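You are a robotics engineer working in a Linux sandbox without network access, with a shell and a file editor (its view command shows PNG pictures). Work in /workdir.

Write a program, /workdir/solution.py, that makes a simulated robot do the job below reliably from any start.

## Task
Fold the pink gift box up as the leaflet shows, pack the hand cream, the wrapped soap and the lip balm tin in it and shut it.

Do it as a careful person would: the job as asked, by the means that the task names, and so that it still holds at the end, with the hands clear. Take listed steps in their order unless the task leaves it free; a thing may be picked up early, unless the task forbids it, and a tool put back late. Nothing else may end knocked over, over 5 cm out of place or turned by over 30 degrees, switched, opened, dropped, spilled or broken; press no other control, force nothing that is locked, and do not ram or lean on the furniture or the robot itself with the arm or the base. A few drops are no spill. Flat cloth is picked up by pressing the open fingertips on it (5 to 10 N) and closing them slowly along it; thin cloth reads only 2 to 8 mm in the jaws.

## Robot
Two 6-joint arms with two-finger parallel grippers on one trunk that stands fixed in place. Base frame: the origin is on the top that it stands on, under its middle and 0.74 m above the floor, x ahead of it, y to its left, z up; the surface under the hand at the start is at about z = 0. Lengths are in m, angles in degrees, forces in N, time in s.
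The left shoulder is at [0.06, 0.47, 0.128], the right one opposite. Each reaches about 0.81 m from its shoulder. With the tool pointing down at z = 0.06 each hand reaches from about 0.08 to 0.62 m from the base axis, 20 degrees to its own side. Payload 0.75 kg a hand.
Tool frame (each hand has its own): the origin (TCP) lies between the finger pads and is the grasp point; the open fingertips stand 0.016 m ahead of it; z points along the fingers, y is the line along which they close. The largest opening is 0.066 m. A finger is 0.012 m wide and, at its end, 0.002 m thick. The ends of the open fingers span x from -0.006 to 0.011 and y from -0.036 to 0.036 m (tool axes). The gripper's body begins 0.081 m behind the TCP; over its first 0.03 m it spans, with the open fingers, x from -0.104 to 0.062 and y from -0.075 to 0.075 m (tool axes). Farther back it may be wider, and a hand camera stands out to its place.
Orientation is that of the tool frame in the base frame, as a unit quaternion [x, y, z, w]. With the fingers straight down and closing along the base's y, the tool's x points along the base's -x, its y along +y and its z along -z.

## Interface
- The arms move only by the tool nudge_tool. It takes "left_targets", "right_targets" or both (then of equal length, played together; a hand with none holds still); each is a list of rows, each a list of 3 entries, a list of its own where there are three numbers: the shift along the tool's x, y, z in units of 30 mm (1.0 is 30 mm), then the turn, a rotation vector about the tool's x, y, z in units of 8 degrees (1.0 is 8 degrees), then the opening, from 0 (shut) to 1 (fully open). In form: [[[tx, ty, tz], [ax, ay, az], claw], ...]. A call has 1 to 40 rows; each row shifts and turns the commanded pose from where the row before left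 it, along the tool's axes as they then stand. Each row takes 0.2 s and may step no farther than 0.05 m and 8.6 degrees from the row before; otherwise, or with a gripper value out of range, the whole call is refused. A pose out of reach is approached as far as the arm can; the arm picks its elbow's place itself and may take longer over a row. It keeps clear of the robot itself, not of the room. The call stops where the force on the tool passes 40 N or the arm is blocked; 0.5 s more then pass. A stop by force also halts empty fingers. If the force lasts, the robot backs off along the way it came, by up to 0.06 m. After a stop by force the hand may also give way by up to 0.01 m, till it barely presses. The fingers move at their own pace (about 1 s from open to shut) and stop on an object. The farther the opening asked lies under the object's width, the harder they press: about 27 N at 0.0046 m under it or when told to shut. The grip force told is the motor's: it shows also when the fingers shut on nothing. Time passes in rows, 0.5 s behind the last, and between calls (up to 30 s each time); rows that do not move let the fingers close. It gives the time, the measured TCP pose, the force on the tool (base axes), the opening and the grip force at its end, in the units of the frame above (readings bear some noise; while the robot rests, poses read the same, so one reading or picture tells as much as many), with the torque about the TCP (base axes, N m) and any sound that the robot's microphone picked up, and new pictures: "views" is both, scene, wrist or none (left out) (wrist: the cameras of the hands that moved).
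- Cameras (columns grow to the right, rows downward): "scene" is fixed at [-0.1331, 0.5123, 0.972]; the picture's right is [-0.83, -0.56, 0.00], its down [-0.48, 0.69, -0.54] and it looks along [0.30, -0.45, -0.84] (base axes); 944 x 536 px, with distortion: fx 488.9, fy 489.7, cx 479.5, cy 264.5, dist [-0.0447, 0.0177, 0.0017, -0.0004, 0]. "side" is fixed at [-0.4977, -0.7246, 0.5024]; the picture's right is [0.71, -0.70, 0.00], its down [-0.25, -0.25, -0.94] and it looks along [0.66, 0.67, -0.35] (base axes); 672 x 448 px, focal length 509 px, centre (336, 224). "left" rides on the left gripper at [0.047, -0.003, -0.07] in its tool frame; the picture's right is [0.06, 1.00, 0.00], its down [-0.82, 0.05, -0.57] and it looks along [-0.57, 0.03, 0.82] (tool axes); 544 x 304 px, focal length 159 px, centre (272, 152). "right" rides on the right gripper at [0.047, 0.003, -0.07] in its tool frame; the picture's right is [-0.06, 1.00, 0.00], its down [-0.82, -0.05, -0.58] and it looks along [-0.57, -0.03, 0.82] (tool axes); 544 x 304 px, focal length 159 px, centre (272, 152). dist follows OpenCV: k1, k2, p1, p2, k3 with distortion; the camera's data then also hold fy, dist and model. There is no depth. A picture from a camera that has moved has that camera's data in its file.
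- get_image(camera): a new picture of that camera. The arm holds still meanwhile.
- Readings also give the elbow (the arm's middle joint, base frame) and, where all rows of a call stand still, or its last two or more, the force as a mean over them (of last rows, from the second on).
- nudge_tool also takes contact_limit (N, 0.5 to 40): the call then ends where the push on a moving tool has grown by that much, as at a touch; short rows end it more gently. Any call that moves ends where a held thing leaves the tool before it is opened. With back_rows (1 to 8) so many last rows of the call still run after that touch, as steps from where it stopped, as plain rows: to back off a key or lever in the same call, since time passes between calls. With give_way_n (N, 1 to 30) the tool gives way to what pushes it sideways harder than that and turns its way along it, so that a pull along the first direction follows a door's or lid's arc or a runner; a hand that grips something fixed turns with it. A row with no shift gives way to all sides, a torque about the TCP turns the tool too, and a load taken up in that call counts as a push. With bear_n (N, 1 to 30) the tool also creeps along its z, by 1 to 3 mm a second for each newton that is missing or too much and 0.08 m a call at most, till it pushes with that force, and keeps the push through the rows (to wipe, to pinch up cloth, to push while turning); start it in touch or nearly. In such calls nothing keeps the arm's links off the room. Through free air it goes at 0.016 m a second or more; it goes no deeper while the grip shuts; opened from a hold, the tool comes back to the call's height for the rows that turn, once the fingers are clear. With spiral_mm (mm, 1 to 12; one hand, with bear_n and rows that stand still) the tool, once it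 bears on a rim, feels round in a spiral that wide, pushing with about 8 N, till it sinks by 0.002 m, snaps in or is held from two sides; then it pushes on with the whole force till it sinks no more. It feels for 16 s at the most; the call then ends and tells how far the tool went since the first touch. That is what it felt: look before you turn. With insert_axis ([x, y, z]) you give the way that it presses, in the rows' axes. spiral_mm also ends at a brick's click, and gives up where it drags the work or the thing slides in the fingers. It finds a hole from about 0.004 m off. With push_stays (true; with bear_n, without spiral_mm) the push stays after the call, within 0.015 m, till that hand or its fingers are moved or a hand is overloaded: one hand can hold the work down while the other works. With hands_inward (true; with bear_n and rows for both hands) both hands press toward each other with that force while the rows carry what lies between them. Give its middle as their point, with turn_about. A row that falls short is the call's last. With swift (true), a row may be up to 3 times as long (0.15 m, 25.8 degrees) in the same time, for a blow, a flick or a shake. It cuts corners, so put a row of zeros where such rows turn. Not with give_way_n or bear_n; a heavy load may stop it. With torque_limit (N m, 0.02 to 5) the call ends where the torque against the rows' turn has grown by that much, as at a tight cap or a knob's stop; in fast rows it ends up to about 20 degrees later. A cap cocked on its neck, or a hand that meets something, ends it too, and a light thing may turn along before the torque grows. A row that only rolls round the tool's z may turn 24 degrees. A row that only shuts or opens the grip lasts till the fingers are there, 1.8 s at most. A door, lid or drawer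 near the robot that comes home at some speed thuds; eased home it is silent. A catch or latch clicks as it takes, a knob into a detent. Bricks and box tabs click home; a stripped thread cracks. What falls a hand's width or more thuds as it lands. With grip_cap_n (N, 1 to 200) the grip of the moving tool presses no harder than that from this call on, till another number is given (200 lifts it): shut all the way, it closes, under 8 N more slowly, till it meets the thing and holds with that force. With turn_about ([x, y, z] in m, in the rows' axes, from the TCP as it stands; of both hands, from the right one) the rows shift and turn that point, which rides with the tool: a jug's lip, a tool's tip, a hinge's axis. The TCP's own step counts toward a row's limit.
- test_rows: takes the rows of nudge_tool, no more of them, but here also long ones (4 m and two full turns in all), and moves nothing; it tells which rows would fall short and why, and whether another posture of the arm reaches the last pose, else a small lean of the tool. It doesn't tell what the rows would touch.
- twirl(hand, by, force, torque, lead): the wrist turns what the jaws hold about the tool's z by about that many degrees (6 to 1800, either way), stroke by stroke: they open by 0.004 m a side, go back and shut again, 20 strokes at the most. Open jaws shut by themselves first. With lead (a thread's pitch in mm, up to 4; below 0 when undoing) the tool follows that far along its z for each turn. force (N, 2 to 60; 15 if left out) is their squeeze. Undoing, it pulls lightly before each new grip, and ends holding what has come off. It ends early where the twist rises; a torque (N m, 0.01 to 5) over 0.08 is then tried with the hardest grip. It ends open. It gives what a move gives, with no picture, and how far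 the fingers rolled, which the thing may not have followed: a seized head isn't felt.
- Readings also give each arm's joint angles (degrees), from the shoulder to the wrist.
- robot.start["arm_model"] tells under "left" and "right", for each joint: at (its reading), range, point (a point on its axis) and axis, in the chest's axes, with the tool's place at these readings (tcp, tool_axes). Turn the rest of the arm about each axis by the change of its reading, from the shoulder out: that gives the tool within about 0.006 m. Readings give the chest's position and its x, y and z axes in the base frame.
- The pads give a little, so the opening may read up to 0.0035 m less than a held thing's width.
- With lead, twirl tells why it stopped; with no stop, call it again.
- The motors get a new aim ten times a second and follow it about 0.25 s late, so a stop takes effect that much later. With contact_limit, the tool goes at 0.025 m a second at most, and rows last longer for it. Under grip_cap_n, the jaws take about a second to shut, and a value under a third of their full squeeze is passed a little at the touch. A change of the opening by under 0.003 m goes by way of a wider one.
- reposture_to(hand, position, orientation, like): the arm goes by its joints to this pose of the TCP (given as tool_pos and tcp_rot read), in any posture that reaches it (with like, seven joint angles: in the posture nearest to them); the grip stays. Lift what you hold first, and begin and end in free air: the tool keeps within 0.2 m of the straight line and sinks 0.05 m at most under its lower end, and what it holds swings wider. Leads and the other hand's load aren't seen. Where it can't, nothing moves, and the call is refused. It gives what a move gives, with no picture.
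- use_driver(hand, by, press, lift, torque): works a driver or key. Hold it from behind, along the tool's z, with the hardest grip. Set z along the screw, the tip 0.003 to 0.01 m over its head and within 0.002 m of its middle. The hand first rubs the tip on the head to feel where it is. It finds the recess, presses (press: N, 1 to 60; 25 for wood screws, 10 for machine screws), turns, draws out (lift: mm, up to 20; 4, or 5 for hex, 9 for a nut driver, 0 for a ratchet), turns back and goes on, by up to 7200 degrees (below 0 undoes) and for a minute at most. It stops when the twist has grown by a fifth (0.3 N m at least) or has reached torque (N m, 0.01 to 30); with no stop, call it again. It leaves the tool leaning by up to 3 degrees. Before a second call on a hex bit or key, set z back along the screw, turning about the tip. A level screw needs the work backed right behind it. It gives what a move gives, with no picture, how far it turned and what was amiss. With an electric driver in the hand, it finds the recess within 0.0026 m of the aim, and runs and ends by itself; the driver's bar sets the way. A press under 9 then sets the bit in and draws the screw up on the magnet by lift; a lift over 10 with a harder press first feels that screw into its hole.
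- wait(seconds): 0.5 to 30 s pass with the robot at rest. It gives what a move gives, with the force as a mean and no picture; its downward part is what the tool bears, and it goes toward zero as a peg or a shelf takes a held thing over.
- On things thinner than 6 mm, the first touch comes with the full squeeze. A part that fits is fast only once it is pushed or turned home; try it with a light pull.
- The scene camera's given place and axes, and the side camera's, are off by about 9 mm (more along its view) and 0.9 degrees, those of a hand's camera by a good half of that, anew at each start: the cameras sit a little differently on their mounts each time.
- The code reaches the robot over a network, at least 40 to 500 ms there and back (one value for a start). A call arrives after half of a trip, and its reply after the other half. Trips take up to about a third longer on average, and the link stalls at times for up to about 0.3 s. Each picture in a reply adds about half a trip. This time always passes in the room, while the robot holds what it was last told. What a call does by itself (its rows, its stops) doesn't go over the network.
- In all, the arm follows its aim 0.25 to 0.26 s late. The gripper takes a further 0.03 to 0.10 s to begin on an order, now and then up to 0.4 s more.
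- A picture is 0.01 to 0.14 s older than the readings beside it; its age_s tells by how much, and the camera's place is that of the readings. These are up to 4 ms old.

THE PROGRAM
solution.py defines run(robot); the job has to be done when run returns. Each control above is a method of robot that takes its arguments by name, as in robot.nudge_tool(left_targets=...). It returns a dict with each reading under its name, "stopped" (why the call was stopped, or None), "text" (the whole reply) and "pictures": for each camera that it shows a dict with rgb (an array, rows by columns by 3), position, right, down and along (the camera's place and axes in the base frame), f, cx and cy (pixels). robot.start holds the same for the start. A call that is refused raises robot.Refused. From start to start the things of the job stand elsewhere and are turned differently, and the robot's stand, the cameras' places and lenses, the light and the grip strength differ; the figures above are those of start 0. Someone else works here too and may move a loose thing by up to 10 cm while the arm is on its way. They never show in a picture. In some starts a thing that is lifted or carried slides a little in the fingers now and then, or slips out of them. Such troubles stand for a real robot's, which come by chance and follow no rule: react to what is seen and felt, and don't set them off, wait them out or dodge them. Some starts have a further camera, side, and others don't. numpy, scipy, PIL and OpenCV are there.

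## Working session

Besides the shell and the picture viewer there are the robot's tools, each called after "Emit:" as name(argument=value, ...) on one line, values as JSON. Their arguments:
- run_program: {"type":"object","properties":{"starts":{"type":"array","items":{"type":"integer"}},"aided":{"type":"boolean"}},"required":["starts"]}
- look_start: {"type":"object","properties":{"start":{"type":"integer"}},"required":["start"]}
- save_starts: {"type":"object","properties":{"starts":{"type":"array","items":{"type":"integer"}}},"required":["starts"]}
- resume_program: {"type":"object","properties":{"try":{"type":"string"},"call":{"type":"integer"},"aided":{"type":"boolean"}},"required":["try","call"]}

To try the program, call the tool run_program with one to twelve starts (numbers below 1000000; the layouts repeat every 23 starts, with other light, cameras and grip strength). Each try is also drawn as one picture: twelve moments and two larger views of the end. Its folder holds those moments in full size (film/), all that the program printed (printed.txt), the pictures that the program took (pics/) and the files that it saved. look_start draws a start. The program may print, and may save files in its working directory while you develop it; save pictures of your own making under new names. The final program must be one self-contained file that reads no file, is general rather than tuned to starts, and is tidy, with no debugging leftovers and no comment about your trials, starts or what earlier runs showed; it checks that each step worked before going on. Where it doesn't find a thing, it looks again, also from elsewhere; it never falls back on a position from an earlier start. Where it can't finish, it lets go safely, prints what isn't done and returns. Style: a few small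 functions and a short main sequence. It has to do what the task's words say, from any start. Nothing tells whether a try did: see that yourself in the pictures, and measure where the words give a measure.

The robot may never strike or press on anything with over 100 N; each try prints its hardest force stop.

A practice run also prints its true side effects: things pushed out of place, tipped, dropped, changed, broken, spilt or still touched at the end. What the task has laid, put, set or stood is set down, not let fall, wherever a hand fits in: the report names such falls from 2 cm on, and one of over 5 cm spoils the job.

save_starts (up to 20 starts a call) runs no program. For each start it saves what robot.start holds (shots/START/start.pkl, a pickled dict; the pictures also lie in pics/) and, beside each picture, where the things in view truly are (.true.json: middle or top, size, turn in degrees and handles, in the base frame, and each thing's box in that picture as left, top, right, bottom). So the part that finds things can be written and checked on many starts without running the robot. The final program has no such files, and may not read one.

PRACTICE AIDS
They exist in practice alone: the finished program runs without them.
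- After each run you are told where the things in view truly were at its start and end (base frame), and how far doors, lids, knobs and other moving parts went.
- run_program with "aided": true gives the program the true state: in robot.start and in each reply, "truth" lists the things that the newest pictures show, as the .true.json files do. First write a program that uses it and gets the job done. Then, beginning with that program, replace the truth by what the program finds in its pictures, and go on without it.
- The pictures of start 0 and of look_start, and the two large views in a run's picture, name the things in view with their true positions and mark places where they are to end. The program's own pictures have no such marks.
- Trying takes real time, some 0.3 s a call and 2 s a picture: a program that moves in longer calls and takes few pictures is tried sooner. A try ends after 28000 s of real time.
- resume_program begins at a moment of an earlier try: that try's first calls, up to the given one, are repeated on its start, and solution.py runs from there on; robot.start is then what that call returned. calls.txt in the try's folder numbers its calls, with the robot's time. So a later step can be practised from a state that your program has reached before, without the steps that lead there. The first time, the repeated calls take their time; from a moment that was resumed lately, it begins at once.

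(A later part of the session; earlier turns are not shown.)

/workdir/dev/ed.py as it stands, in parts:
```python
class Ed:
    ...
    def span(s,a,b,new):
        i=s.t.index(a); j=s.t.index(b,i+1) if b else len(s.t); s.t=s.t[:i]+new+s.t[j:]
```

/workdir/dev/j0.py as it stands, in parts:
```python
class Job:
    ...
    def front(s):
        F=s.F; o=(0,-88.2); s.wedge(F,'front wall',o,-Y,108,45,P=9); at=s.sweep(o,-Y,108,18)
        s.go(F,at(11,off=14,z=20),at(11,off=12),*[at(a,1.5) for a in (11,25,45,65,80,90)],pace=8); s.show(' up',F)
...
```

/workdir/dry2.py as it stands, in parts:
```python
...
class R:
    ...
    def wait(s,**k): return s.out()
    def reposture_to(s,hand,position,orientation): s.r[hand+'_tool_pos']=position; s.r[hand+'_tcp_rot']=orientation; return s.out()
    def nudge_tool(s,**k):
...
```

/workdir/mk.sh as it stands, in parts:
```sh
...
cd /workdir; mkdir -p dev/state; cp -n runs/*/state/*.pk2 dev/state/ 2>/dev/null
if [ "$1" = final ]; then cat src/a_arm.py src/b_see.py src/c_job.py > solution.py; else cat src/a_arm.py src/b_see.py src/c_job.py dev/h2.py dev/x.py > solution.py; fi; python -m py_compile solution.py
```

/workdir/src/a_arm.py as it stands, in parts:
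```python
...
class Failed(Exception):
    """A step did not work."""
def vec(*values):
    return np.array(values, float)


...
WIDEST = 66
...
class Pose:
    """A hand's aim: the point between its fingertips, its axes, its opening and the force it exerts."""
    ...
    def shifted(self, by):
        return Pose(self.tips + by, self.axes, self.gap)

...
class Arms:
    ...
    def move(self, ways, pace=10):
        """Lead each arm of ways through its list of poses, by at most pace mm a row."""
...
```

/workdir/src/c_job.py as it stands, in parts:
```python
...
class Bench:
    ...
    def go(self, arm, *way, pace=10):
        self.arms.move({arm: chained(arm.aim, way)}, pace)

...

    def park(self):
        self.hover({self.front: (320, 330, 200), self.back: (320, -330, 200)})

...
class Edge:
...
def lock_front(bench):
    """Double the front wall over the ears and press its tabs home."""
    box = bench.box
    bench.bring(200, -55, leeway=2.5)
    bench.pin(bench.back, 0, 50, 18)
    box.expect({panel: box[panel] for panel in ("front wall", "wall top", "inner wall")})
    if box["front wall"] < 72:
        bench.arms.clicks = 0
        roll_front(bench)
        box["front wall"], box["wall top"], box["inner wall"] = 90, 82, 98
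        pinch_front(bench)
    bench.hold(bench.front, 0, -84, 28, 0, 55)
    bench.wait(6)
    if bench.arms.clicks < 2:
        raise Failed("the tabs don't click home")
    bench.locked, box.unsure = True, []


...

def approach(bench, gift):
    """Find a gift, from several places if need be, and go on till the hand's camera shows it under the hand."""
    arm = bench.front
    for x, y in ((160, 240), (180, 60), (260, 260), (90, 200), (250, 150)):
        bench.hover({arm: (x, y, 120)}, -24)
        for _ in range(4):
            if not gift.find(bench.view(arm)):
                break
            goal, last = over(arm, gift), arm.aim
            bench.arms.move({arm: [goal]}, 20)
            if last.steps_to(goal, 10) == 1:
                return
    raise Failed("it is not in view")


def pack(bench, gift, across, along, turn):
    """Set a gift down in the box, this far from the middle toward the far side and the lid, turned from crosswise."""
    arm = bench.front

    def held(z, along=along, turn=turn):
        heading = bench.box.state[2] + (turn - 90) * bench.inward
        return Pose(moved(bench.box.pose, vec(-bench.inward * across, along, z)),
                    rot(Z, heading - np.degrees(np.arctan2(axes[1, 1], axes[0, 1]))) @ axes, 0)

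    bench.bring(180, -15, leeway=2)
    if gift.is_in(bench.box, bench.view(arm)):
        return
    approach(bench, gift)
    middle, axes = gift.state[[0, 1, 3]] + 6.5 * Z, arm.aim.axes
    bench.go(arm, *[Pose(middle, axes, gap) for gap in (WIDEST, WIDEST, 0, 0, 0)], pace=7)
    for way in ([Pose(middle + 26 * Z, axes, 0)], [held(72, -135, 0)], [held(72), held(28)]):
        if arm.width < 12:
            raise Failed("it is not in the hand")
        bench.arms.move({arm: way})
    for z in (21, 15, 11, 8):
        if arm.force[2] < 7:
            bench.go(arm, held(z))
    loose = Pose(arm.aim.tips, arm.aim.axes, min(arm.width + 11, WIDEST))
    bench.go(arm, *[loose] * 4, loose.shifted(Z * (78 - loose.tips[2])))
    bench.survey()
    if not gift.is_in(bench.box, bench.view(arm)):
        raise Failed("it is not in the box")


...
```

```bash
cd /workdir && cat > /tmp/e.py <<'EOF'
from dev.ed import Ed
with Ed('src/c_job.py') as e:
    e.sub('''def pack(bench, gift, across''','''def pick(bench, gift):
    """Lift a gift. The jaws open only a little wider than it and feel their way down, as another may lie close by."""
    approach(bench, gift)
    arm, axes, low = bench.front, bench.front.aim.axes, gift.state[3] + 6.5
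    for play, aside in ((14, 0), (7, 0), (8, 3), (8, -3), (30, 0)):
        spot, gap = vec(*gift.state[:2], 0) + aside * axes[:, 1], min(gift.width + play, WIDEST)
        bench.go(arm, Pose(spot + 38 * Z, axes, gap))
        if bench.lower(arm, [Pose(spot + z * Z, axes, gap) for z in np.arange(27, low + 3, -3.5)]):
            bench.go(arm, *[Pose(spot + low * Z, axes, gap) for gap in (gap, gap, 0, 0, 0)])
            bench.go(arm, arm.aim.shifted(26 * Z))
            return
    raise Failed("the fingers don't get down beside it")


def pack(bench, gift, across''')
    e.span('''    approach(bench, gift)
    middle, axes =''','''    loose = Pose(arm.aim.tips, arm.aim.axes, min(arm.width + 11''','''    pick(bench, gift)
    axes = arm.aim.axes
    for way in ([held(72, -135, 0)], [held(72), held(28)]):
        if arm.width < 12:
            raise Failed("it is not in the hand")
        bench.arms.move({arm: way})
    bench.lower(arm, map(held, (21, 15, 11, 8)))
''')
    e.sub('''    def park(self):''','''    def lower(self, arm, way):
        """Go from pose to pose till the hand bears on something, and tell whether it stayed free."""
        for pose in way:
            if arm.force[2] < 7:
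                self.go(arm, pose)
        return arm.force[2] < 7

    def park(self):''')
EOF
PYTHONPATH=. python /tmp/e.py; sed -i 's/def reposture_to(s,hand,position,orientation)/def reposture_to(s,hand,position,orientation,like)/' dry2.py; ./mk.sh; python dry2.py 0 fast | grep -v "'hands': \(1[7-9]\|20\)"| tail; python dry2.py 1 fast | grep -v "'hands': \(1[7-9]\|20\)" | tail; cp -r src dev/src_080
```

```text
NEAR {'hands': 7} lock_front:407>hold:93 [-108.   -2.  -80.] [-104.   -0.  -98.]
NEAR {'hands': 7} raise_wing:416>bring:178>survey:131>hover:87 [-108.   -2.  -80.] [-104.   -0.  -98.]
The box is folded, packed and shut.
dry ok 261 calls 587 s
NEAR {'hands': 8} lock_front:407>hold:93 [-110.  -23.  -80.] [-104.   23.  -98.]
NEAR {'hands': 8} raise_wing:416>bring:178>survey:131>hover:87 [-110.  -23.  -80.] [-104.   23.  -98.]
The box is folded, packed and shut.
dry ok 261 calls 582 s
```

```bash
cd /workdir && sed -i 's/bench.hold(bench.front, 0, -84, 28, 0, 55)/bench.hold(bench.front, 0, -83, 28, 10, 54)/' src/c_job.py; ./mk.sh; python dry2.py 0 fast | grep -v "'hands': \(1[7-9]\|20\)"| tail -4; cp -r src/* dev/src_080/
```

```text
The box is folded, packed and shut.
dry ok 261 calls 587 s
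```

Emit:
run_program(starts=[49,59,65,70,71,73,75,78,79,80,84,90], aided=true)

```text
start 49: the program ran to its end; ended at 980 s after 401 calls; force stops 0; side effects: none; picture: runs/080_start49/film.png
truly, at the start (base frame, m): pink gift box middle [0.22, -0.022, 0.002], turned 173.0 degrees; hand cream middle [0.258, 0.283, 0.019], turned -84.0 degrees; pink gift box inside top [0.22, -0.023, 0.003], turned 173.0 degrees; wrapped soap middle [0.185, 0.276, 0.019], turned -84.0 degrees; lip balm tin middle [0.11, 0.268, 0.019], turned -84.0 degrees; pink gift box left side middle [0.326, -0.035, 0.002], turned to -0.0 degrees (shut 90.0, open 0.0); pink gift box left front ear middle [0.34, 0.077, 0.002], turned to -0.0 degrees (shut 90.0, open 0.0); pink gift box front wall middle [0.234, 0.09, 0.002], turned to -0.0 degrees (shut 90.0, open 0.0); pink gift box wall top middle [0.237, 0.118, 0.002], turned to -0.0 degrees (shut 90.0, open 0.0); pink gift box inner wall middle [0.241, 0.147, 0.002], turned to -0.0 degrees (shut 90.0, open 0.0); gift box leaflet middle [0.521, 0.051, 0.133], turned -76.0 degrees; pink gift box left back ear middle [0.312, -0.146, 0.002], turned to 0.0 degrees (shut 90.0, open 0.0); pink gift box back wall middle [0.206, -0.133, 0.002], turned to -0.0 degrees (shut 90.0, open 0.0); pink gift box right side middle [0.113, -0.008, 0.002], turned to -0.0 degrees (shut 90.0, open 0.0); pink gift box right front ear middle [0.128, 0.103, 0.002], turned to -0.0 degrees (shut 90.0, open 0.0); pink gift box right back ear middle [0.1, -0.119, 0.002], turned to 0.0 degrees (shut 90.0, open 0.0)
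truly, at the end (base frame, m): pink gift box middle [0.185, -0.006, 0.002], turned 180.0 degrees; hand cream middle [0.179, -0.044, 0.013], turned 0.0 degrees; pink gift box inside top [0.185, -0.008, 0.003], turned 180.0 degrees; wrapped soap middle [0.206, 0.018, 0.013], turned 90.0 degrees; lip balm tin middle [0.153, 0.015, 0.013], turned 6.0 degrees; gift goods board middle [0.183, 0.275, 0.005], turned -84.0 degrees; pink gift box left back ear middle [0.238, -0.09, 0.027], turned to 89.7 degrees (shut 90.0, open 0.0); pink gift box left front ear middle [0.238, 0.077, 0.027], turned to 89.6 degrees (shut 90.0, open 0.0); pink gift box wall top middle [0.186, 0.077, 0.053], turned to 80.2 degrees (shut 90.0, open 0.0); pink gift box back wall middle [0.185, -0.094, 0.027], turned to 87.6 degrees (shut 90.0, open 0.0); pink gift box front wall middle [0.186, 0.081, 0.027], turned to 89.5 degrees (shut 90.0, open 0.0); pink gift box inner wall middle [0.185, 0.073, 0.029], turned to 98.9 degrees (shut 90.0, open 0.0); pink gift box lid flap middle [0.185, 0.069, 0.031], turned to 87.1 degrees (shut 90.0, open 0.0); pink gift box right back ear middle [0.132, -0.089, 0.027], turned to 89.6 degrees (shut 90.0, open 0.0); pink gift box right front ear middle [0.133, 0.077, 0.027], turned to 89.6 degrees (shut 90.0, open 0.0); gift box leaflet middle [0.521, 0.051, 0.133], turned -76.0 degrees
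truly, parts that move: pink gift box left side turns from 90 (shut) to 0 (open) degrees: -0 at the start, -0 to 148.8 on the way, 89.6 at the end; pink gift box left front ear turns from 90 (shut) to 0 (open) degrees: -0 at the start, -36.4 to 154.5 on the way, 89.6 at the end; pink gift box front wall turns from 90 (shut) to 0 (open) degrees: -0 at the start, -0.1 to 90.2 on the way, 89.5 at the end; pink gift box wall top turns from 90 (shut) to 0 (open) degrees: -0 at the start, -0.6 to 92.4 on the way, 80.2 at the end; pink gift box inner wall turns from 90 (shut) to 0 (open) degrees: -0 at the start, -0.3 to 109.6 on the way, 98.9 at the end; pink gift box left back ear turns from 90 (shut) to 0 (open) degrees: 0 at the start, -36.3 to 154.1 on the way, 89.7 at the end; pink gift box back wall turns from 90 (shut) to 0 (open) degrees: -0 at the start, -0.1 to 90.5 on the way, 87.6 at the end; pink gift box right side turns from 90 (shut) to 0 (open) degrees: -0 at the start, -0 to 159.2 on the way, 89.8 at the end
Trying to fold up the far side: the left side doesn't stand up

start 59: the program ran to its end; ended at 959 s after 377 calls; force stops 0; side effects: none; picture: runs/080_start59/film.png
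truly, at the start (base frame, m): pink gift box middle [0.189, -0.046, 0.002], turned 149.0 degrees; hand cream middle [0.217, 0.286, 0.019], turned -88.0 degrees; pink gift box inside top [0.188, -0.048, 0.003], turned 149.0 degrees; wrapped soap middle [0.144, 0.283, 0.019], turned -88.0 degrees; lip balm tin middle [0.068, 0.28, 0.019], turned -88.0 degrees; gift goods board middle [0.142, 0.283, 0.005], turned -88.0 degrees; pink gift box left lid wing middle [0.156, -0.287, 0.002], turned to 0.0 degrees (shut 90.0, open 0.0); pink gift box left back ear middle [0.222, -0.197, 0.002], turned to 0.0 degrees (shut 90.0, open 0.0); pink gift box left side middle [0.28, -0.102, 0.002], turned to -0.0 degrees (shut 90.0, open 0.0); pink gift box lid middle [0.075, -0.233, 0.002], turned to 0.0 degrees (shut 90.0, open 0.0)
truly, at the end (base frame, m): pink gift box middle [0.182, -0.004, 0.002], turned -180.0 degrees; hand cream middle [0.178, -0.042, 0.013], turned 2.0 degrees; pink gift box inside top [0.182, -0.006, 0.003], turned -180.0 degrees; wrapped soap middle [0.203, 0.024, 0.013], turned 90.0 degrees; lip balm tin middle [0.151, 0.018, 0.013], turned 3.0 degrees; gift goods board middle [0.142, 0.283, 0.005], turned -88.0 degrees; pink gift box left back ear middle [0.235, -0.088, 0.027], turned to 90.1 degrees (shut 90.0, open 0.0); pink gift box left front ear middle [0.234, 0.079, 0.027], turned to 89.6 degrees (shut 90.0, open 0.0); pink gift box wall top middle [0.182, 0.079, 0.053], turned to 80.4 degrees (shut 90.0, open 0.0); pink gift box back wall middle [0.182, -0.092, 0.027], turned to 87.6 degrees (shut 90.0, open 0.0); pink gift box front wall middle [0.182, 0.082, 0.027], turned to 89.5 degrees (shut 90.0, open 0.0); pink gift box inner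 wall middle [0.182, 0.075, 0.029], turned to 98.7 degrees (shut 90.0, open 0.0); pink gift box lid flap middle [0.182, 0.071, 0.03], turned to 86.7 degrees (shut 90.0, open 0.0); pink gift box right back ear middle [0.129, -0.088, 0.027], turned to 90.0 degrees (shut 90.0, open 0.0); gift box leaflet middle [0.499, 0.036, 0.133], turned -87.0 degrees; pink gift box right front ear middle [0.13, 0.079, 0.027], turned to 89.6 degrees (shut 90.0, open 0.0)
truly, parts that move: pink gift box left lid wing turns from 90 (shut) to 0 (open) degrees: 0 at the start, 0 to 158.1 on the way, 94 at the end; pink gift box left back ear turns from 90 (shut) to 0 (open) degrees: 0 at the start, -37.2 to 154.2 on the way, 90.1 at the end; pink gift box left side turns from 90 (shut) to 0 (open) degrees: -0 at the start, -0 to 148.9 on the way, 89.6 at the end; pink gift box lid turns from 90 (shut) to 0 (open) degrees: 0 at the start, -1.2 to 94.4 on the way, 93.1 at the end; pink gift box right front ear turns from 90 (shut) to 0 (open) degrees: -0 at the start, -72.7 to 153.9 on the way, 89.6 at the end; pink gift box front wall turns from 90 (shut) to 0 (open) degrees: -0 at the start, -0.1 to 90.1 on the way, 89.5 at the end; pink gift box wall top turns from 90 (shut) to 0 (open) degrees: -0 at the start, -1.2 to 92.8 on the way, 80.4 at the end; pink gift box right side turns from 90 (shut) to 0 (open) degrees: -0 at the start, -0 to 159.1 on the way, 89.6 at the end

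start 65: the program ran to its end; ended at 1604 s after 634 calls; force stops 0; side effects: none; picture: runs/080_start65/film.png
truly, at the start (base frame, m): pink gift box middle [0.234, -0.102, 0.002], turned 178.0 degrees; hand cream middle [0.241, 0.304, 0.019], turned -83.0 degrees; pink gift box inside top [0.234, -0.104, 0.003], turned 178.0 degrees; wrapped soap middle [0.169, 0.295, 0.019], turned -83.0 degrees; lip balm tin middle [0.094, 0.286, 0.019], turned -83.0 degrees; pink gift box left lid wing middle [0.324, -0.328, 0.002], turned to 0.0 degrees (shut 90.0, open 0.0); pink gift box lid flap middle [0.225, -0.424, 0.002], turned to 0.0 degrees (shut 90.0, open 0.0); pink gift box lid middle [0.228, -0.321, 0.002], turned to 0.0 degrees (shut 90.0, open 0.0); pink gift box left back ear middle [0.338, -0.217, 0.002], turned to 0.0 degrees (shut 90.0, open 0.0); gift goods board middle [0.167, 0.295, 0.005], turned -83.0 degrees; pink gift box right lid wing middle [0.131, -0.322, 0.002], turned to 0.0 degrees (shut 90.0, open 0.0); pink gift box back wall middle [0.231, -0.214, 0.002], turned to -0.0 degrees (shut 90.0, open 0.0); gift box leaflet middle [0.493, -0.079, 0.133], turned -78.0 degrees; pink gift box left side middle [0.342, -0.105, 0.002], turned to -0.0 degrees (shut 90.0, open 0.0); pink gift box right back ear middle [0.124, -0.211, 0.002], turned to 0.0 degrees (shut 90.0, open 0.0); pink gift box inner wall middle [0.24, 0.067, 0.002], turned to -0.0 degrees (shut 90.0, open 0.0)
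truly, at the end (base frame, m): pink gift box middle [0.18, -0.005, 0.002], turned -180.0 degrees; hand cream middle [0.174, -0.044, 0.013], turned 1.0 degrees; pink gift box inside top [0.18, -0.007, 0.003], turned -180.0 degrees; wrapped soap middle [0.2, 0.022, 0.013], turned 90.0 degrees; lip balm tin middle [0.146, 0.016, 0.013], turned 7.0 degrees; gift goods board middle [0.167, 0.295, 0.005], turned -83.0 degrees; pink gift box left back ear middle [0.233, -0.089, 0.027], turned to 89.4 degrees (shut 90.0, open 0.0); gift box leaflet middle [0.493, -0.079, 0.133], turned -78.0 degrees; pink gift box left front ear middle [0.232, 0.078, 0.027], turned to 89.6 degrees (shut 90.0, open 0.0); pink gift box back wall middle [0.18, -0.093, 0.027], turned to 87.5 degrees (shut 90.0, open 0.0); pink gift box wall top middle [0.18, 0.078, 0.053], turned to 81.8 degrees (shut 90.0, open 0.0); pink gift box front wall middle [0.18, 0.081, 0.027], turned to 89.5 degrees (shut 90.0, open 0.0); pink gift box inner wall middle [0.18, 0.074, 0.028], turned to 97.3 degrees (shut 90.0, open 0.0); pink gift box lid flap middle [0.18, 0.07, 0.032], turned to 87.4 degrees (shut 90.0, open 0.0); pink gift box right back ear middle [0.127, -0.089, 0.027], turned to 89.7 degrees (shut 90.0, open 0.0); pink gift box right front ear middle [0.127, 0.078, 0.027], turned to 89.6 degrees (shut 90.0, open 0.0)
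truly, parts that move: pink gift box left lid wing turns from 90 (shut) to 0 (open) degrees: 0 at the start, 0 to 164.6 on the way, 98 at the end; pink gift box lid flap turns from 90 (shut) to 0 (open) degrees: 0 at the start, 0 to 133.5 on the way, 87.4 at the end; pink gift box lid turns from 90 (shut) to 0 (open) degrees: 0 at the start, -1.4 to 93.2 on the way, 92.3 at the end; pink gift box left back ear turns from 90 (shut) to 0 (open) degrees: 0 at the start, -32.3 to 152.3 on the way, 89.4 at the end; pink gift box right lid wing turns from 90 (shut) to 0 (open) degrees: 0 at the start, 0 to 156.5 on the way, 93.2 at the end; pink gift box back wall turns from 90 (shut) to 0 (open) degrees: -0 at the start, -0.5 to 90.5 on the way, 87.5 at the end; pink gift box left side turns from 90 (shut) to 0 (open) degrees: -0 at the start, -0 to 147.8 on the way, 89.6 at the end; pink gift box right back ear turns from 90 (shut) to 0 (open) degrees: 0 at the start, -69.9 to 153.6 on the way, 89.7 at the end
Trying to fold up the near side: the right side doesn't stand up
Trying to fold up the near side: the right side doesn't stand up
Trying to fold up the near side: the right side doesn't stand up
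Trying to fold up the near side: the right side doesn't stand up
Trying to fold up the near side: the right side doesn't stand up
Trying to fold up the near side: the right side doesn't stand up
Trying to fold up the near side: the right side doesn't stand up
Trying to fold up the near side: the right side doesn't stand up

start 70: the program ran to its end; ended at 1033 s after 385 calls; force stops 0; side effects: none; picture: runs/080_start70/film.png
truly, at the start (base frame, m): pink gift box middle [0.185, -0.102, 0.002], turned 170.0 degrees; hand cream middle [0.218, 0.258, 0.019], turned -99.0 degrees; pink gift box inside top [0.185, -0.104, 0.003], turned 170.0 degrees; wrapped soap middle [0.146, 0.27, 0.019], turned -99.0 degrees; lip balm tin middle [0.071, 0.282, 0.019], turned -99.0 degrees; pink gift box left lid wing middle [0.243, -0.338, 0.002], turned to 0.0 degrees (shut 90.0, open 0.0); pink gift box left back ear middle [0.272, -0.231, 0.002], turned to 0.0 degrees (shut 90.0, open 0.0); pink gift box lid flap middle [0.131, -0.42, 0.002], turned to 0.0 degrees (shut 90.0, open 0.0); gift goods board middle [0.144, 0.27, 0.005], turned -99.0 degrees; pink gift box lid middle [0.149, -0.319, 0.002], turned to 0.0 degrees (shut 90.0, open 0.0); pink gift box back wall middle [0.167, -0.213, 0.002], turned to -0.0 degrees (shut 90.0, open 0.0); pink gift box left side middle [0.291, -0.12, 0.002], turned to -0.0 degrees (shut 90.0, open 0.0); pink gift box inner wall middle [0.214, 0.065, 0.002], turned to -0.0 degrees (shut 90.0, open 0.0); pink gift box right lid wing middle [0.053, -0.306, 0.002], turned to 0.0 degrees (shut 90.0, open 0.0); pink gift box wall top middle [0.209, 0.037, 0.002], turned to -0.0 degrees (shut 90.0, open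 0.0)
truly, at the end (base frame, m): pink gift box middle [0.183, -0.012, 0.002], turned 180.0 degrees; hand cream middle [0.178, -0.05, 0.013], turned 1.0 degrees; pink gift box inside top [0.183, -0.014, 0.003], turned 180.0 degrees; wrapped soap middle [0.206, 0.014, 0.013], turned 90.0 degrees; lip balm tin middle [0.151, 0.01, 0.013], turned -6.0 degrees; gift goods board middle [0.144, 0.27, 0.005], turned -99.0 degrees; pink gift box left back ear middle [0.236, -0.096, 0.027], turned to 89.5 degrees (shut 90.0, open 0.0); pink gift box back wall middle [0.183, -0.1, 0.027], turned to 87.6 degrees (shut 90.0, open 0.0); pink gift box left front ear middle [0.235, 0.071, 0.027], turned to 89.6 degrees (shut 90.0, open 0.0); pink gift box wall top middle [0.183, 0.072, 0.053], turned to 82.2 degrees (shut 90.0, open 0.0); pink gift box front wall middle [0.183, 0.075, 0.027], turned to 89.5 degrees (shut 90.0, open 0.0); pink gift box inner wall middle [0.183, 0.068, 0.028], turned to 96.9 degrees (shut 90.0, open 0.0); pink gift box lid flap middle [0.183, 0.063, 0.031], turned to 87.2 degrees (shut 90.0, open 0.0); pink gift box right back ear middle [0.13, -0.095, 0.027], turned to 89.6 degrees (shut 90.0, open 0.0); gift box leaflet middle [0.481, -0.028, 0.133], turned -98.0 degrees; pink gift box left lid wing middle [0.257, -0.016, 0.033], turned to 99.2 degrees (shut 90.0, open 0.0)
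truly, parts that move: pink gift box left lid wing turns from 90 (shut) to 0 (open) degrees: 0 at the start, 0 to 166.4 on the way, 99.2 at the end; pink gift box left back ear turns from 90 (shut) to 0 (open) degrees: 0 at the start, -49.3 to 153.8 on the way, 89.5 at the end; pink gift box lid flap turns from 90 (shut) to 0 (open) degrees: 0 at the start, 0 to 131.8 on the way, 87.2 at the end; pink gift box lid turns from 90 (shut) to 0 (open) degrees: 0 at the start, -1.3 to 93.8 on the way, 92.6 at the end; pink gift box back wall turns from 90 (shut) to 0 (open) degrees: -0 at the start, -0.3 to 90.5 on the way, 87.6 at the end; pink gift box left side turns from 90 (shut) to 0 (open) degrees: -0 at the start, -0 to 152.1 on the way, 90 at the end; pink gift box inner wall turns from 90 (shut) to 0 (open) degrees: -0 at the start, -0.8 to 109.5 on the way, 96.9 at the end; pink gift box right lid wing turns from 90 (shut) to 0 (open) degrees: 0 at the start, 0 to 159.8 on the way, 95.4 at the end
Trying to pack the lip balm: it is not in the hand

start 71: the program ran to its end; ended at 1266 s after 593 calls; force stops 2, the hardest at 40 N; side effects: none; picture: runs/080_start71/film.png
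truly, at the start (base frame, m): pink gift box middle [0.166, -0.035, 0.002], turned -179.0 degrees; hand cream middle [0.228, 0.295, 0.019], turned -75.0 degrees; pink gift box inside top [0.166, -0.036, 0.003], turned -179.0 degrees; wrapped soap middle [0.158, 0.275, 0.019], turned -75.0 degrees; lip balm tin middle [0.085, 0.255, 0.019], turned -75.0 degrees; pink gift box lid flap middle [0.173, -0.356, 0.002], turned to 0.0 degrees (shut 90.0, open 0.0); pink gift box left lid wing middle [0.268, -0.255, 0.002], turned to 0.0 degrees (shut 90.0, open 0.0); gift goods board middle [0.156, 0.275, 0.005], turned -75.0 degrees; pink gift box lid middle [0.171, -0.254, 0.002], turned to 0.0 degrees (shut 90.0, open 0.0); pink gift box left back ear middle [0.275, -0.144, 0.002], turned to 0.0 degrees (shut 90.0, open 0.0); pink gift box inner wall middle [0.162, 0.135, 0.002], turned to -0.0 degrees (shut 90.0, open 0.0); pink gift box right lid wing middle [0.074, -0.259, 0.002], turned to 0.0 degrees (shut 90.0, open 0.0); pink gift box left front ear middle [0.27, 0.08, 0.002], turned to -0.0 degrees (shut 90.0, open 0.0); pink gift box wall top middle [0.163, 0.107, 0.002], turned to -0.0 degrees (shut 90.0, open 0.0); pink gift box back wall middle [0.168, -0.147, 0.002], turned to -0.0 degrees (shut 90.0, open 0.0)
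truly, at the end (base frame, m): pink gift box middle [0.197, -0.052, 0.002], turned 179.0 degrees; hand cream middle [0.228, 0.295, 0.019], turned -75.0 degrees; pink gift box inside top [0.197, -0.053, 0.003], turned 179.0 degrees; wrapped soap middle [0.158, 0.275, 0.019], turned -75.0 degrees; lip balm tin middle [0.085, 0.255, 0.019], turned -75.0 degrees; pink gift box inner wall middle [0.199, 0.049, 0.063], turned to 72.5 degrees (shut 90.0, open 0.0); pink gift box wall top middle [0.2, 0.068, 0.045], turned to 17.8 degrees (shut 90.0, open 0.0); pink gift box front wall middle [0.199, 0.051, 0.022], turned to 51.7 degrees (shut 90.0, open 0.0); pink gift box left back ear middle [0.25, -0.136, 0.029], turned to 89.6 degrees (shut 90.0, open 0.0); pink gift box right back ear middle [0.141, -0.133, 0.029], turned to 91.9 degrees (shut 90.0, open 0.0); pink gift box left front ear middle [0.253, 0.031, 0.029], turned to 88.2 degrees (shut 90.0, open 0.0); pink gift box back wall middle [0.195, -0.164, 0.002], turned to 0.0 degrees (shut 90.0, open 0.0); pink gift box right front ear middle [0.145, 0.034, 0.029], turned to 88.5 degrees (shut 90.0, open 0.0); pink gift box left side middle [0.281, -0.053, 0.027], turned to 85.5 degrees (shut 90.0, open 0.0); pink gift box right side middle [0.114, -0.05, 0.027], turned to 86.8 degrees (shut 90.0, open 0.0); pink gift box lid middle [0.192, -0.271, 0.002], turned to -0.0 degrees (shut 90.0, open 0.0)
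truly, parts that move: pink gift box lid flap turns from 90 (shut) to 0 (open) degrees: 0 at the start, 0 to 0.3 on the way, 0.3 at the end; pink gift box left lid wing turns from 90 (shut) to 0 (open) degrees: 0 at the start, 0 to 0.3 on the way, 0.3 at the end; pink gift box lid turns from 90 (shut) to 0 (open) degrees: 0 at the start, -0.6 to 0.3 on the way, -0 at the end; pink gift box left back ear turns from 90 (shut) to 0 (open) degrees: 0 at the start, -40 to 150.7 on the way, 89.6 at the end; pink gift box inner wall turns from 90 (shut) to 0 (open) degrees: -0 at the start, -1 to 132.5 on the way, 72.5 at the end; pink gift box right lid wing turns from 90 (shut) to 0 (open) degrees: 0 at the start, 0 to 0.3 on the way, 0.2 at the end; pink gift box left front ear turns from 90 (shut) to 0 (open) degrees: -0 at the start, -40.1 to 153.8 on the way, 88.2 at the end; pink gift box wall top turns from 90 (shut) to 0 (open) degrees: -0 at the start, -1.4 to 61.2 on the way, 17.8 at the end
Trying to lock the front wall: the tabs don't click home
Trying to lock the front wall: the tabs don't click home
Trying to lock the front wall: the tabs don't click home
Trying to lock the front wall: the tabs don't click home
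Trying to lock the front wall: the tabs don't click home
Trying to lock the front wall: the tabs don't click home
Trying to lock the front wall: stopped in row 12 (right hand): the force on the tool passed its limit at 40 N (the readings are from after the stop); the commanded pose is now the measured one
Trying to lock the front wall: the tabs don't click home
Trying to lock the front wall: the tabs don't click home
Trying to lock the front wall: stopped in row 4 (right hand): the force on the tool passed its limit at 40 N (the readings are from after the stop); the commanded pose is now the measured one

start 73: the program ran to its end; ended at 997 s after 379 calls; force stops 0; side effects: none; picture: runs/080_start73/film.png
truly, at the start (base frame, m): pink gift box middle [0.199, -0.032, 0.002], turned -156.0 degrees; hand cream middle [0.24, 0.263, 0.019], turned -111.0 degrees; pink gift box inside top [0.199, -0.033, 0.003], turned -156.0 degrees; wrapped soap middle [0.172, 0.289, 0.019], turned -111.0 degrees; lip balm tin middle [0.101, 0.316, 0.019], turned -111.0 degrees; pink gift box lid flap middle [0.328, -0.326, 0.002], turned to 0.0 degrees (shut 90.0, open 0.0); pink gift box lid middle [0.287, -0.232, 0.002], turned to 0.0 degrees (shut 90.0, open 0.0); pink gift box left lid wing middle [0.377, -0.196, 0.002], turned to 0.0 degrees (shut 90.0, open 0.0); pink gift box right lid wing middle [0.2, -0.274, 0.002], turned to 0.0 degrees (shut 90.0, open 0.0); gift goods board middle [0.17, 0.29, 0.005], turned -111.0 degrees; gift box leaflet middle [0.491, -0.083, 0.133], turned -78.0 degrees; pink gift box back wall middle [0.244, -0.134, 0.002], turned to -0.0 degrees (shut 90.0, open 0.0); pink gift box left back ear middle [0.342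, -0.091, 0.002], turned to 0.0 degrees (shut 90.0, open 0.0); pink gift box right back ear middle [0.146, -0.177, 0.002], turned to 0.0 degrees (shut 90.0, open 0.0); pink gift box left front ear middle [0.251, 0.114, 0.002], turned to -0.0 degrees (shut 90.0, open 0.0)
truly, at the end (base frame, m): pink gift box middle [0.182, -0.005, 0.002], turned -180.0 degrees; hand cream middle [0.178, -0.044, 0.013], turned 0.0 degrees; pink gift box inside top [0.182, -0.006, 0.003], turned -180.0 degrees; wrapped soap middle [0.204, 0.022, 0.013], turned 90.0 degrees; lip balm tin middle [0.15, 0.016, 0.013], turned -21.0 degrees; gift goods board middle [0.17, 0.29, 0.005], turned -111.0 degrees; pink gift box left back ear middle [0.235, -0.088, 0.027], turned to 89.5 degrees (shut 90.0, open 0.0); gift box leaflet middle [0.491, -0.083, 0.133], turned -78.0 degrees; pink gift box left front ear middle [0.234, 0.079, 0.027], turned to 89.6 degrees (shut 90.0, open 0.0); pink gift box wall top middle [0.181, 0.079, 0.053], turned to 82.4 degrees (shut 90.0, open 0.0); pink gift box back wall middle [0.182, -0.092, 0.027], turned to 87.6 degrees (shut 90.0, open 0.0); pink gift box front wall middle [0.181, 0.082, 0.027], turned to 89.5 degrees (shut 90.0, open 0.0); pink gift box inner wall middle [0.181, 0.075, 0.028], turned to 96.7 degrees (shut 90.0, open 0.0); pink gift box lid flap middle [0.181, 0.071, 0.03], turned to 86.8 degrees (shut 90.0, open 0.0); pink gift box right back ear middle [0.129, -0.088, 0.027], turned to 89.6 degrees (shut 90.0, open 0.0); pink gift box right front ear middle [0.129, 0.078, 0.027], turned to 89.6 degrees (shut 90.0, open 0.0)
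truly, parts that move: pink gift box lid flap turns from 90 (shut) to 0 (open) degrees: 0 at the start, 0 to 131.2 on the way, 86.8 at the end; pink gift box lid turns from 90 (shut) to 0 (open) degrees: 0 at the start, -1.1 to 92.9 on the way, 92.9 at the end; pink gift box left lid wing turns from 90 (shut) to 0 (open) degrees: 0 at the start, 0 to 161.6 on the way, 96.1 at the end; pink gift box right lid wing turns from 90 (shut) to 0 (open) degrees: 0 at the start, 0 to 155.6 on the way, 92.7 at the end; pink gift box back wall turns from 90 (shut) to 0 (open) degrees: -0 at the start, -0.4 to 90.5 on the way, 87.6 at the end; pink gift box left back ear turns from 90 (shut) to 0 (open) degrees: 0 at the start, -36.5 to 152.7 on the way, 89.5 at the end; pink gift box right back ear turns from 90 (shut) to 0 (open) degrees: 0 at the start, -67.9 to 153.7 on the way, 89.6 at the end; pink gift box left front ear turns from 90 (shut) to 0 (open) degrees: -0 at the start, -36.5 to 152.6 on the way, 89.6 at the end

start 75: the program ran to its end; ended at 1483 s after 655 calls; force stops 2, the hardest at 40 N; side effects: none; picture: runs/080_start75/film.png
truly, at the start (base frame, m): pink gift box middle [0.18, -0.044, 0.002], turned -178.0 degrees; hand cream middle [0.237, 0.259, 0.019], turned -102.0 degrees; pink gift box inside top [0.18, -0.046, 0.003], turned -178.0 degrees; wrapped soap middle [0.165, 0.274, 0.019], turned -102.0 degrees; lip balm tin middle [0.091, 0.289, 0.019], turned -102.0 degrees; pink gift box lid flap middle [0.193, -0.365, 0.002], turned to 0.0 degrees (shut 90.0, open 0.0); pink gift box left lid wing middle [0.286, -0.262, 0.002], turned to 0.0 degrees (shut 90.0, open 0.0); pink gift box lid middle [0.189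, -0.263, 0.002], turned to 0.0 degrees (shut 90.0, open 0.0); pink gift box left back ear middle [0.291, -0.151, 0.002], turned to 0.0 degrees (shut 90.0, open 0.0); gift goods board middle [0.163, 0.274, 0.005], turned -102.0 degrees; pink gift box right lid wing middle [0.093, -0.271, 0.002], turned to 0.0 degrees (shut 90.0, open 0.0); pink gift box back wall middle [0.185, -0.156, 0.002], turned to -0.0 degrees (shut 90.0, open 0.0)
truly, at the end (base frame, m): pink gift box middle [0.194, -0.067, 0.002], turned -175.0 degrees; hand cream middle [0.237, 0.259, 0.019], turned -102.0 degrees; pink gift box inside top [0.194, -0.069, 0.003], turned -175.0 degrees; wrapped soap middle [0.165, 0.274, 0.019], turned -102.0 degrees; lip balm tin middle [0.091, 0.289, 0.019], turned -102.0 degrees; pink gift box left back ear middle [0.255, -0.144, 0.029], turned to 92.0 degrees (shut 90.0, open 0.0); pink gift box right back ear middle [0.148, -0.154, 0.027], turned to 90.8 degrees (shut 90.0, open 0.0); pink gift box back wall middle [0.203, -0.179, 0.002], turned to 0.1 degrees (shut 90.0, open 0.0); pink gift box inner wall middle [0.183, 0.059, 0.053], turned to 65.9 degrees (shut 90.0, open 0.0); pink gift box wall top middle [0.182, 0.067, 0.027], turned to 21.3 degrees (shut 90.0, open 0.0); pink gift box left front ear middle [0.241, 0.02, 0.029], turned to 91.6 degrees (shut 90.0, open 0.0); pink gift box right front ear middle [0.134, 0.011, 0.027], turned to 90.4 degrees (shut 90.0, open 0.0); pink gift box front wall middle [0.184, 0.042, 0.013], turned to 26.8 degrees (shut 90.0, open 0.0); pink gift box left side middle [0.277, -0.06, 0.027], turned to 85.5 degrees (shut 90.0, open 0.0); pink gift box lid middle [0.212, -0.285, 0.002], turned to -0.1 degrees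 (shut 90.0, open 0.0); pink gift box right side middle [0.112, -0.074, 0.027], turned to 89.3 degrees (shut 90.0, open 0.0)
truly, parts that move: pink gift box lid flap turns from 90 (shut) to 0 (open) degrees: 0 at the start, 0 to 0.2 on the way, 0 at the end; pink gift box left lid wing turns from 90 (shut) to 0 (open) degrees: 0 at the start, 0 to 0.3 on the way, 0.3 at the end; pink gift box lid turns from 90 (shut) to 0 (open) degrees: 0 at the start, -0.5 to 0.2 on the way, -0.1 at the end; pink gift box left back ear turns from 90 (shut) to 0 (open) degrees: 0 at the start, -32.7 to 154.7 on the way, 92 at the end; pink gift box right lid wing turns from 90 (shut) to 0 (open) degrees: 0 at the start, 0 to 0.2 on the way, 0.1 at the end; pink gift box back wall turns from 90 (shut) to 0 (open) degrees: -0 at the start, -0.4 to 2.3 on the way, 0.1 at the end; pink gift box front wall turns from 90 (shut) to 0 (open) degrees: -0 at the start, -0.1 to 90.6 on the way, 26.8 at the end; pink gift box wall top turns from 90 (shut) to 0 (open) degrees: -0 at the start, -1.3 to 67.1 on the way, 21.3 at the end
Trying to fold up the far side: the left side doesn't stand up
Trying to lock the front wall: the tabs don't click home
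Trying to lock the front wall: stopped in row 4 (right hand): the force on the tool passed its limit at 40 N (the readings are from after the stop); the commanded pose is now the measured one
Trying to lock the front wall: stopped in row 3 (right hand): the force on the tool passed its limit at 40 N (the readings are from after the stop); the commanded pose is now the measured one
Trying to lock the front wall: the tabs don't click home
Trying to lock the front wall: the tabs don't click home
Trying to lock the front wall: the tabs don't click home
Trying to lock the front wall: the tabs don't click home
Trying to lock the front wall: the tabs don't click home
Trying to lock the front wall: the tabs don't click home
Trying to lock the front wall: the tabs don't click home

start 78: the program ran to its end; ended at 869 s after 360 calls; force stops 0; side effects: none; picture: runs/080_start78/film.png
truly, at the start (base frame, m): pink gift box middle [0.186, -0.088, 0.002], turned 176.0 degrees; hand cream middle [0.251, 0.284, 0.019], turned -96.0 degrees; pink gift box inside top [0.186, -0.09, 0.003], turned 176.0 degrees; wrapped soap middle [0.179, 0.292, 0.019], turned -96.0 degrees; lip balm tin middle [0.103, 0.301, 0.019], turned -96.0 degrees; pink gift box left lid wing middle [0.265, -0.317, 0.002], turned to 0.0 degrees (shut 90.0, open 0.0); pink gift box lid flap middle [0.161, -0.409, 0.002], turned to 0.0 degrees (shut 90.0, open 0.0); gift goods board middle [0.177, 0.292, 0.005], turned -96.0 degrees; pink gift box lid middle [0.169, -0.307, 0.002], turned to 0.0 degrees (shut 90.0, open 0.0); pink gift box left back ear middle [0.284, -0.208, 0.002], turned to 0.0 degrees (shut 90.0, open 0.0); pink gift box back wall middle [0.177, -0.2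, 0.002], turned to -0.0 degrees (shut 90.0, open 0.0); pink gift box right lid wing middle [0.072, -0.302, 0.002], turned to 0.0 degrees (shut 90.0, open 0.0); gift box leaflet middle [0.449, -0.055, 0.133], turned -94.0 degrees; pink gift box left side middle [0.293, -0.096, 0.002], turned to -0.0 degrees (shut 90.0, open 0.0)
truly, at the end (base frame, m): pink gift box middle [0.182, -0.005, 0.002], turned -180.0 degrees; hand cream middle [0.178, -0.044, 0.013], turned 1.0 degrees; pink gift box inside top [0.182, -0.007, 0.003], turned -180.0 degrees; wrapped soap middle [0.206, 0.02, 0.013], turned 90.0 degrees; lip balm tin middle [0.149, 0.015, 0.013], turned -7.0 degrees; gift goods board middle [0.177, 0.292, 0.005], turned -96.0 degrees; pink gift box left back ear middle [0.236, -0.088, 0.027], turned to 89.6 degrees (shut 90.0, open 0.0); gift box leaflet middle [0.449, -0.055, 0.133], turned -94.0 degrees; pink gift box left front ear middle [0.234, 0.079, 0.027], turned to 89.6 degrees (shut 90.0, open 0.0); pink gift box wall top middle [0.182, 0.078, 0.053], turned to 86.1 degrees (shut 90.0, open 0.0); pink gift box back wall middle [0.183, -0.093, 0.027], turned to 87.5 degrees (shut 90.0, open 0.0); pink gift box front wall middle [0.182, 0.082, 0.027], turned to 89.5 degrees (shut 90.0, open 0.0); pink gift box inner wall middle [0.182, 0.075, 0.028], turned to 93.1 degrees (shut 90.0, open 0.0); pink gift box lid flap middle [0.182, 0.07, 0.034], turned to 87.8 degrees (shut 90.0, open 0.0); pink gift box right back ear middle [0.13, -0.089, 0.027], turned to 89.9 degrees (shut 90.0, open 0.0); pink gift box right front ear middle [0.13, 0.078, 0.027], turned to 89.6 degrees (shut 90.0, open 0.0)
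truly, parts that move: pink gift box left lid wing turns from 90 (shut) to 0 (open) degrees: 0 at the start, 0 to 158 on the way, 93.7 at the end; pink gift box lid flap turns from 90 (shut) to 0 (open) degrees: 0 at the start, 0 to 132.3 on the way, 87.8 at the end; pink gift box lid turns from 90 (shut) to 0 (open) degrees: 0 at the start, -1.2 to 93.9 on the way, 91.8 at the end; pink gift box left back ear turns from 90 (shut) to 0 (open) degrees: 0 at the start, -40.6 to 153 on the way, 89.6 at the end; pink gift box back wall turns from 90 (shut) to 0 (open) degrees: -0 at the start, -0.2 to 90.5 on the way, 87.5 at the end; pink gift box right lid wing turns from 90 (shut) to 0 (open) degrees: 0 at the start, 0 to 153.4 on the way, 91.3 at the end; pink gift box left side turns from 90 (shut) to 0 (open) degrees: -0 at the start, -0 to 149.8 on the way, 89.6 at the end; pink gift box wall top turns from 90 (shut) to 0 (open) degrees: -0 at the start, -0.7 to 96.7 on the way, 86.1 at the end

start 79: the program ran to its end; ended at 944 s after 369 calls; force stops 0; side effects: none; picture: runs/080_start79/film.png
truly, at the start (base frame, m): pink gift box middle [0.172, -0.056, 0.002], turned 168.0 degrees; hand cream middle [0.217, 0.3, 0.019], turned -79.0 degrees; pink gift box inside top [0.172, -0.058, 0.003], turned 168.0 degrees; wrapped soap middle [0.145, 0.286, 0.019], turned -79.0 degrees; lip balm tin middle [0.07, 0.272, 0.019], turned -79.0 degrees; pink gift box left front ear middle [0.3, 0.033, 0.002], turned to -0.0 degrees (shut 90.0, open 0.0); pink gift box left side middle [0.277, -0.078, 0.002], turned to -0.0 degrees (shut 90.0, open 0.0); pink gift box front wall middle [0.195, 0.054, 0.002], turned to -0.0 degrees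 (shut 90.0, open 0.0); pink gift box wall top middle [0.2, 0.082, 0.002], turned to -0.0 degrees (shut 90.0, open 0.0); pink gift box inner wall middle [0.206, 0.11, 0.002], turned to -0.0 degrees (shut 90.0, open 0.0); gift box leaflet middle [0.474, -0.083, 0.133], turned -76.0 degrees; pink gift box left back ear middle [0.255, -0.187, 0.002], turned to 0.0 degrees (shut 90.0, open 0.0); pink gift box right front ear middle [0.09, 0.075, 0.002], turned to -0.0 degrees (shut 90.0, open 0.0); pink gift box right side middle [0.067, -0.035, 0.002], turned to -0.0 degrees (shut 90.0, open 0.0); pink gift box back wall middle [0.15, -0.166, 0.002], turned to -0.0 degrees (shut 90.0, open 0.0); pink gift box right back ear middle [0.045, -0.145, 0.002], turned to 0.0 degrees (shut 90.0, open 0.0)
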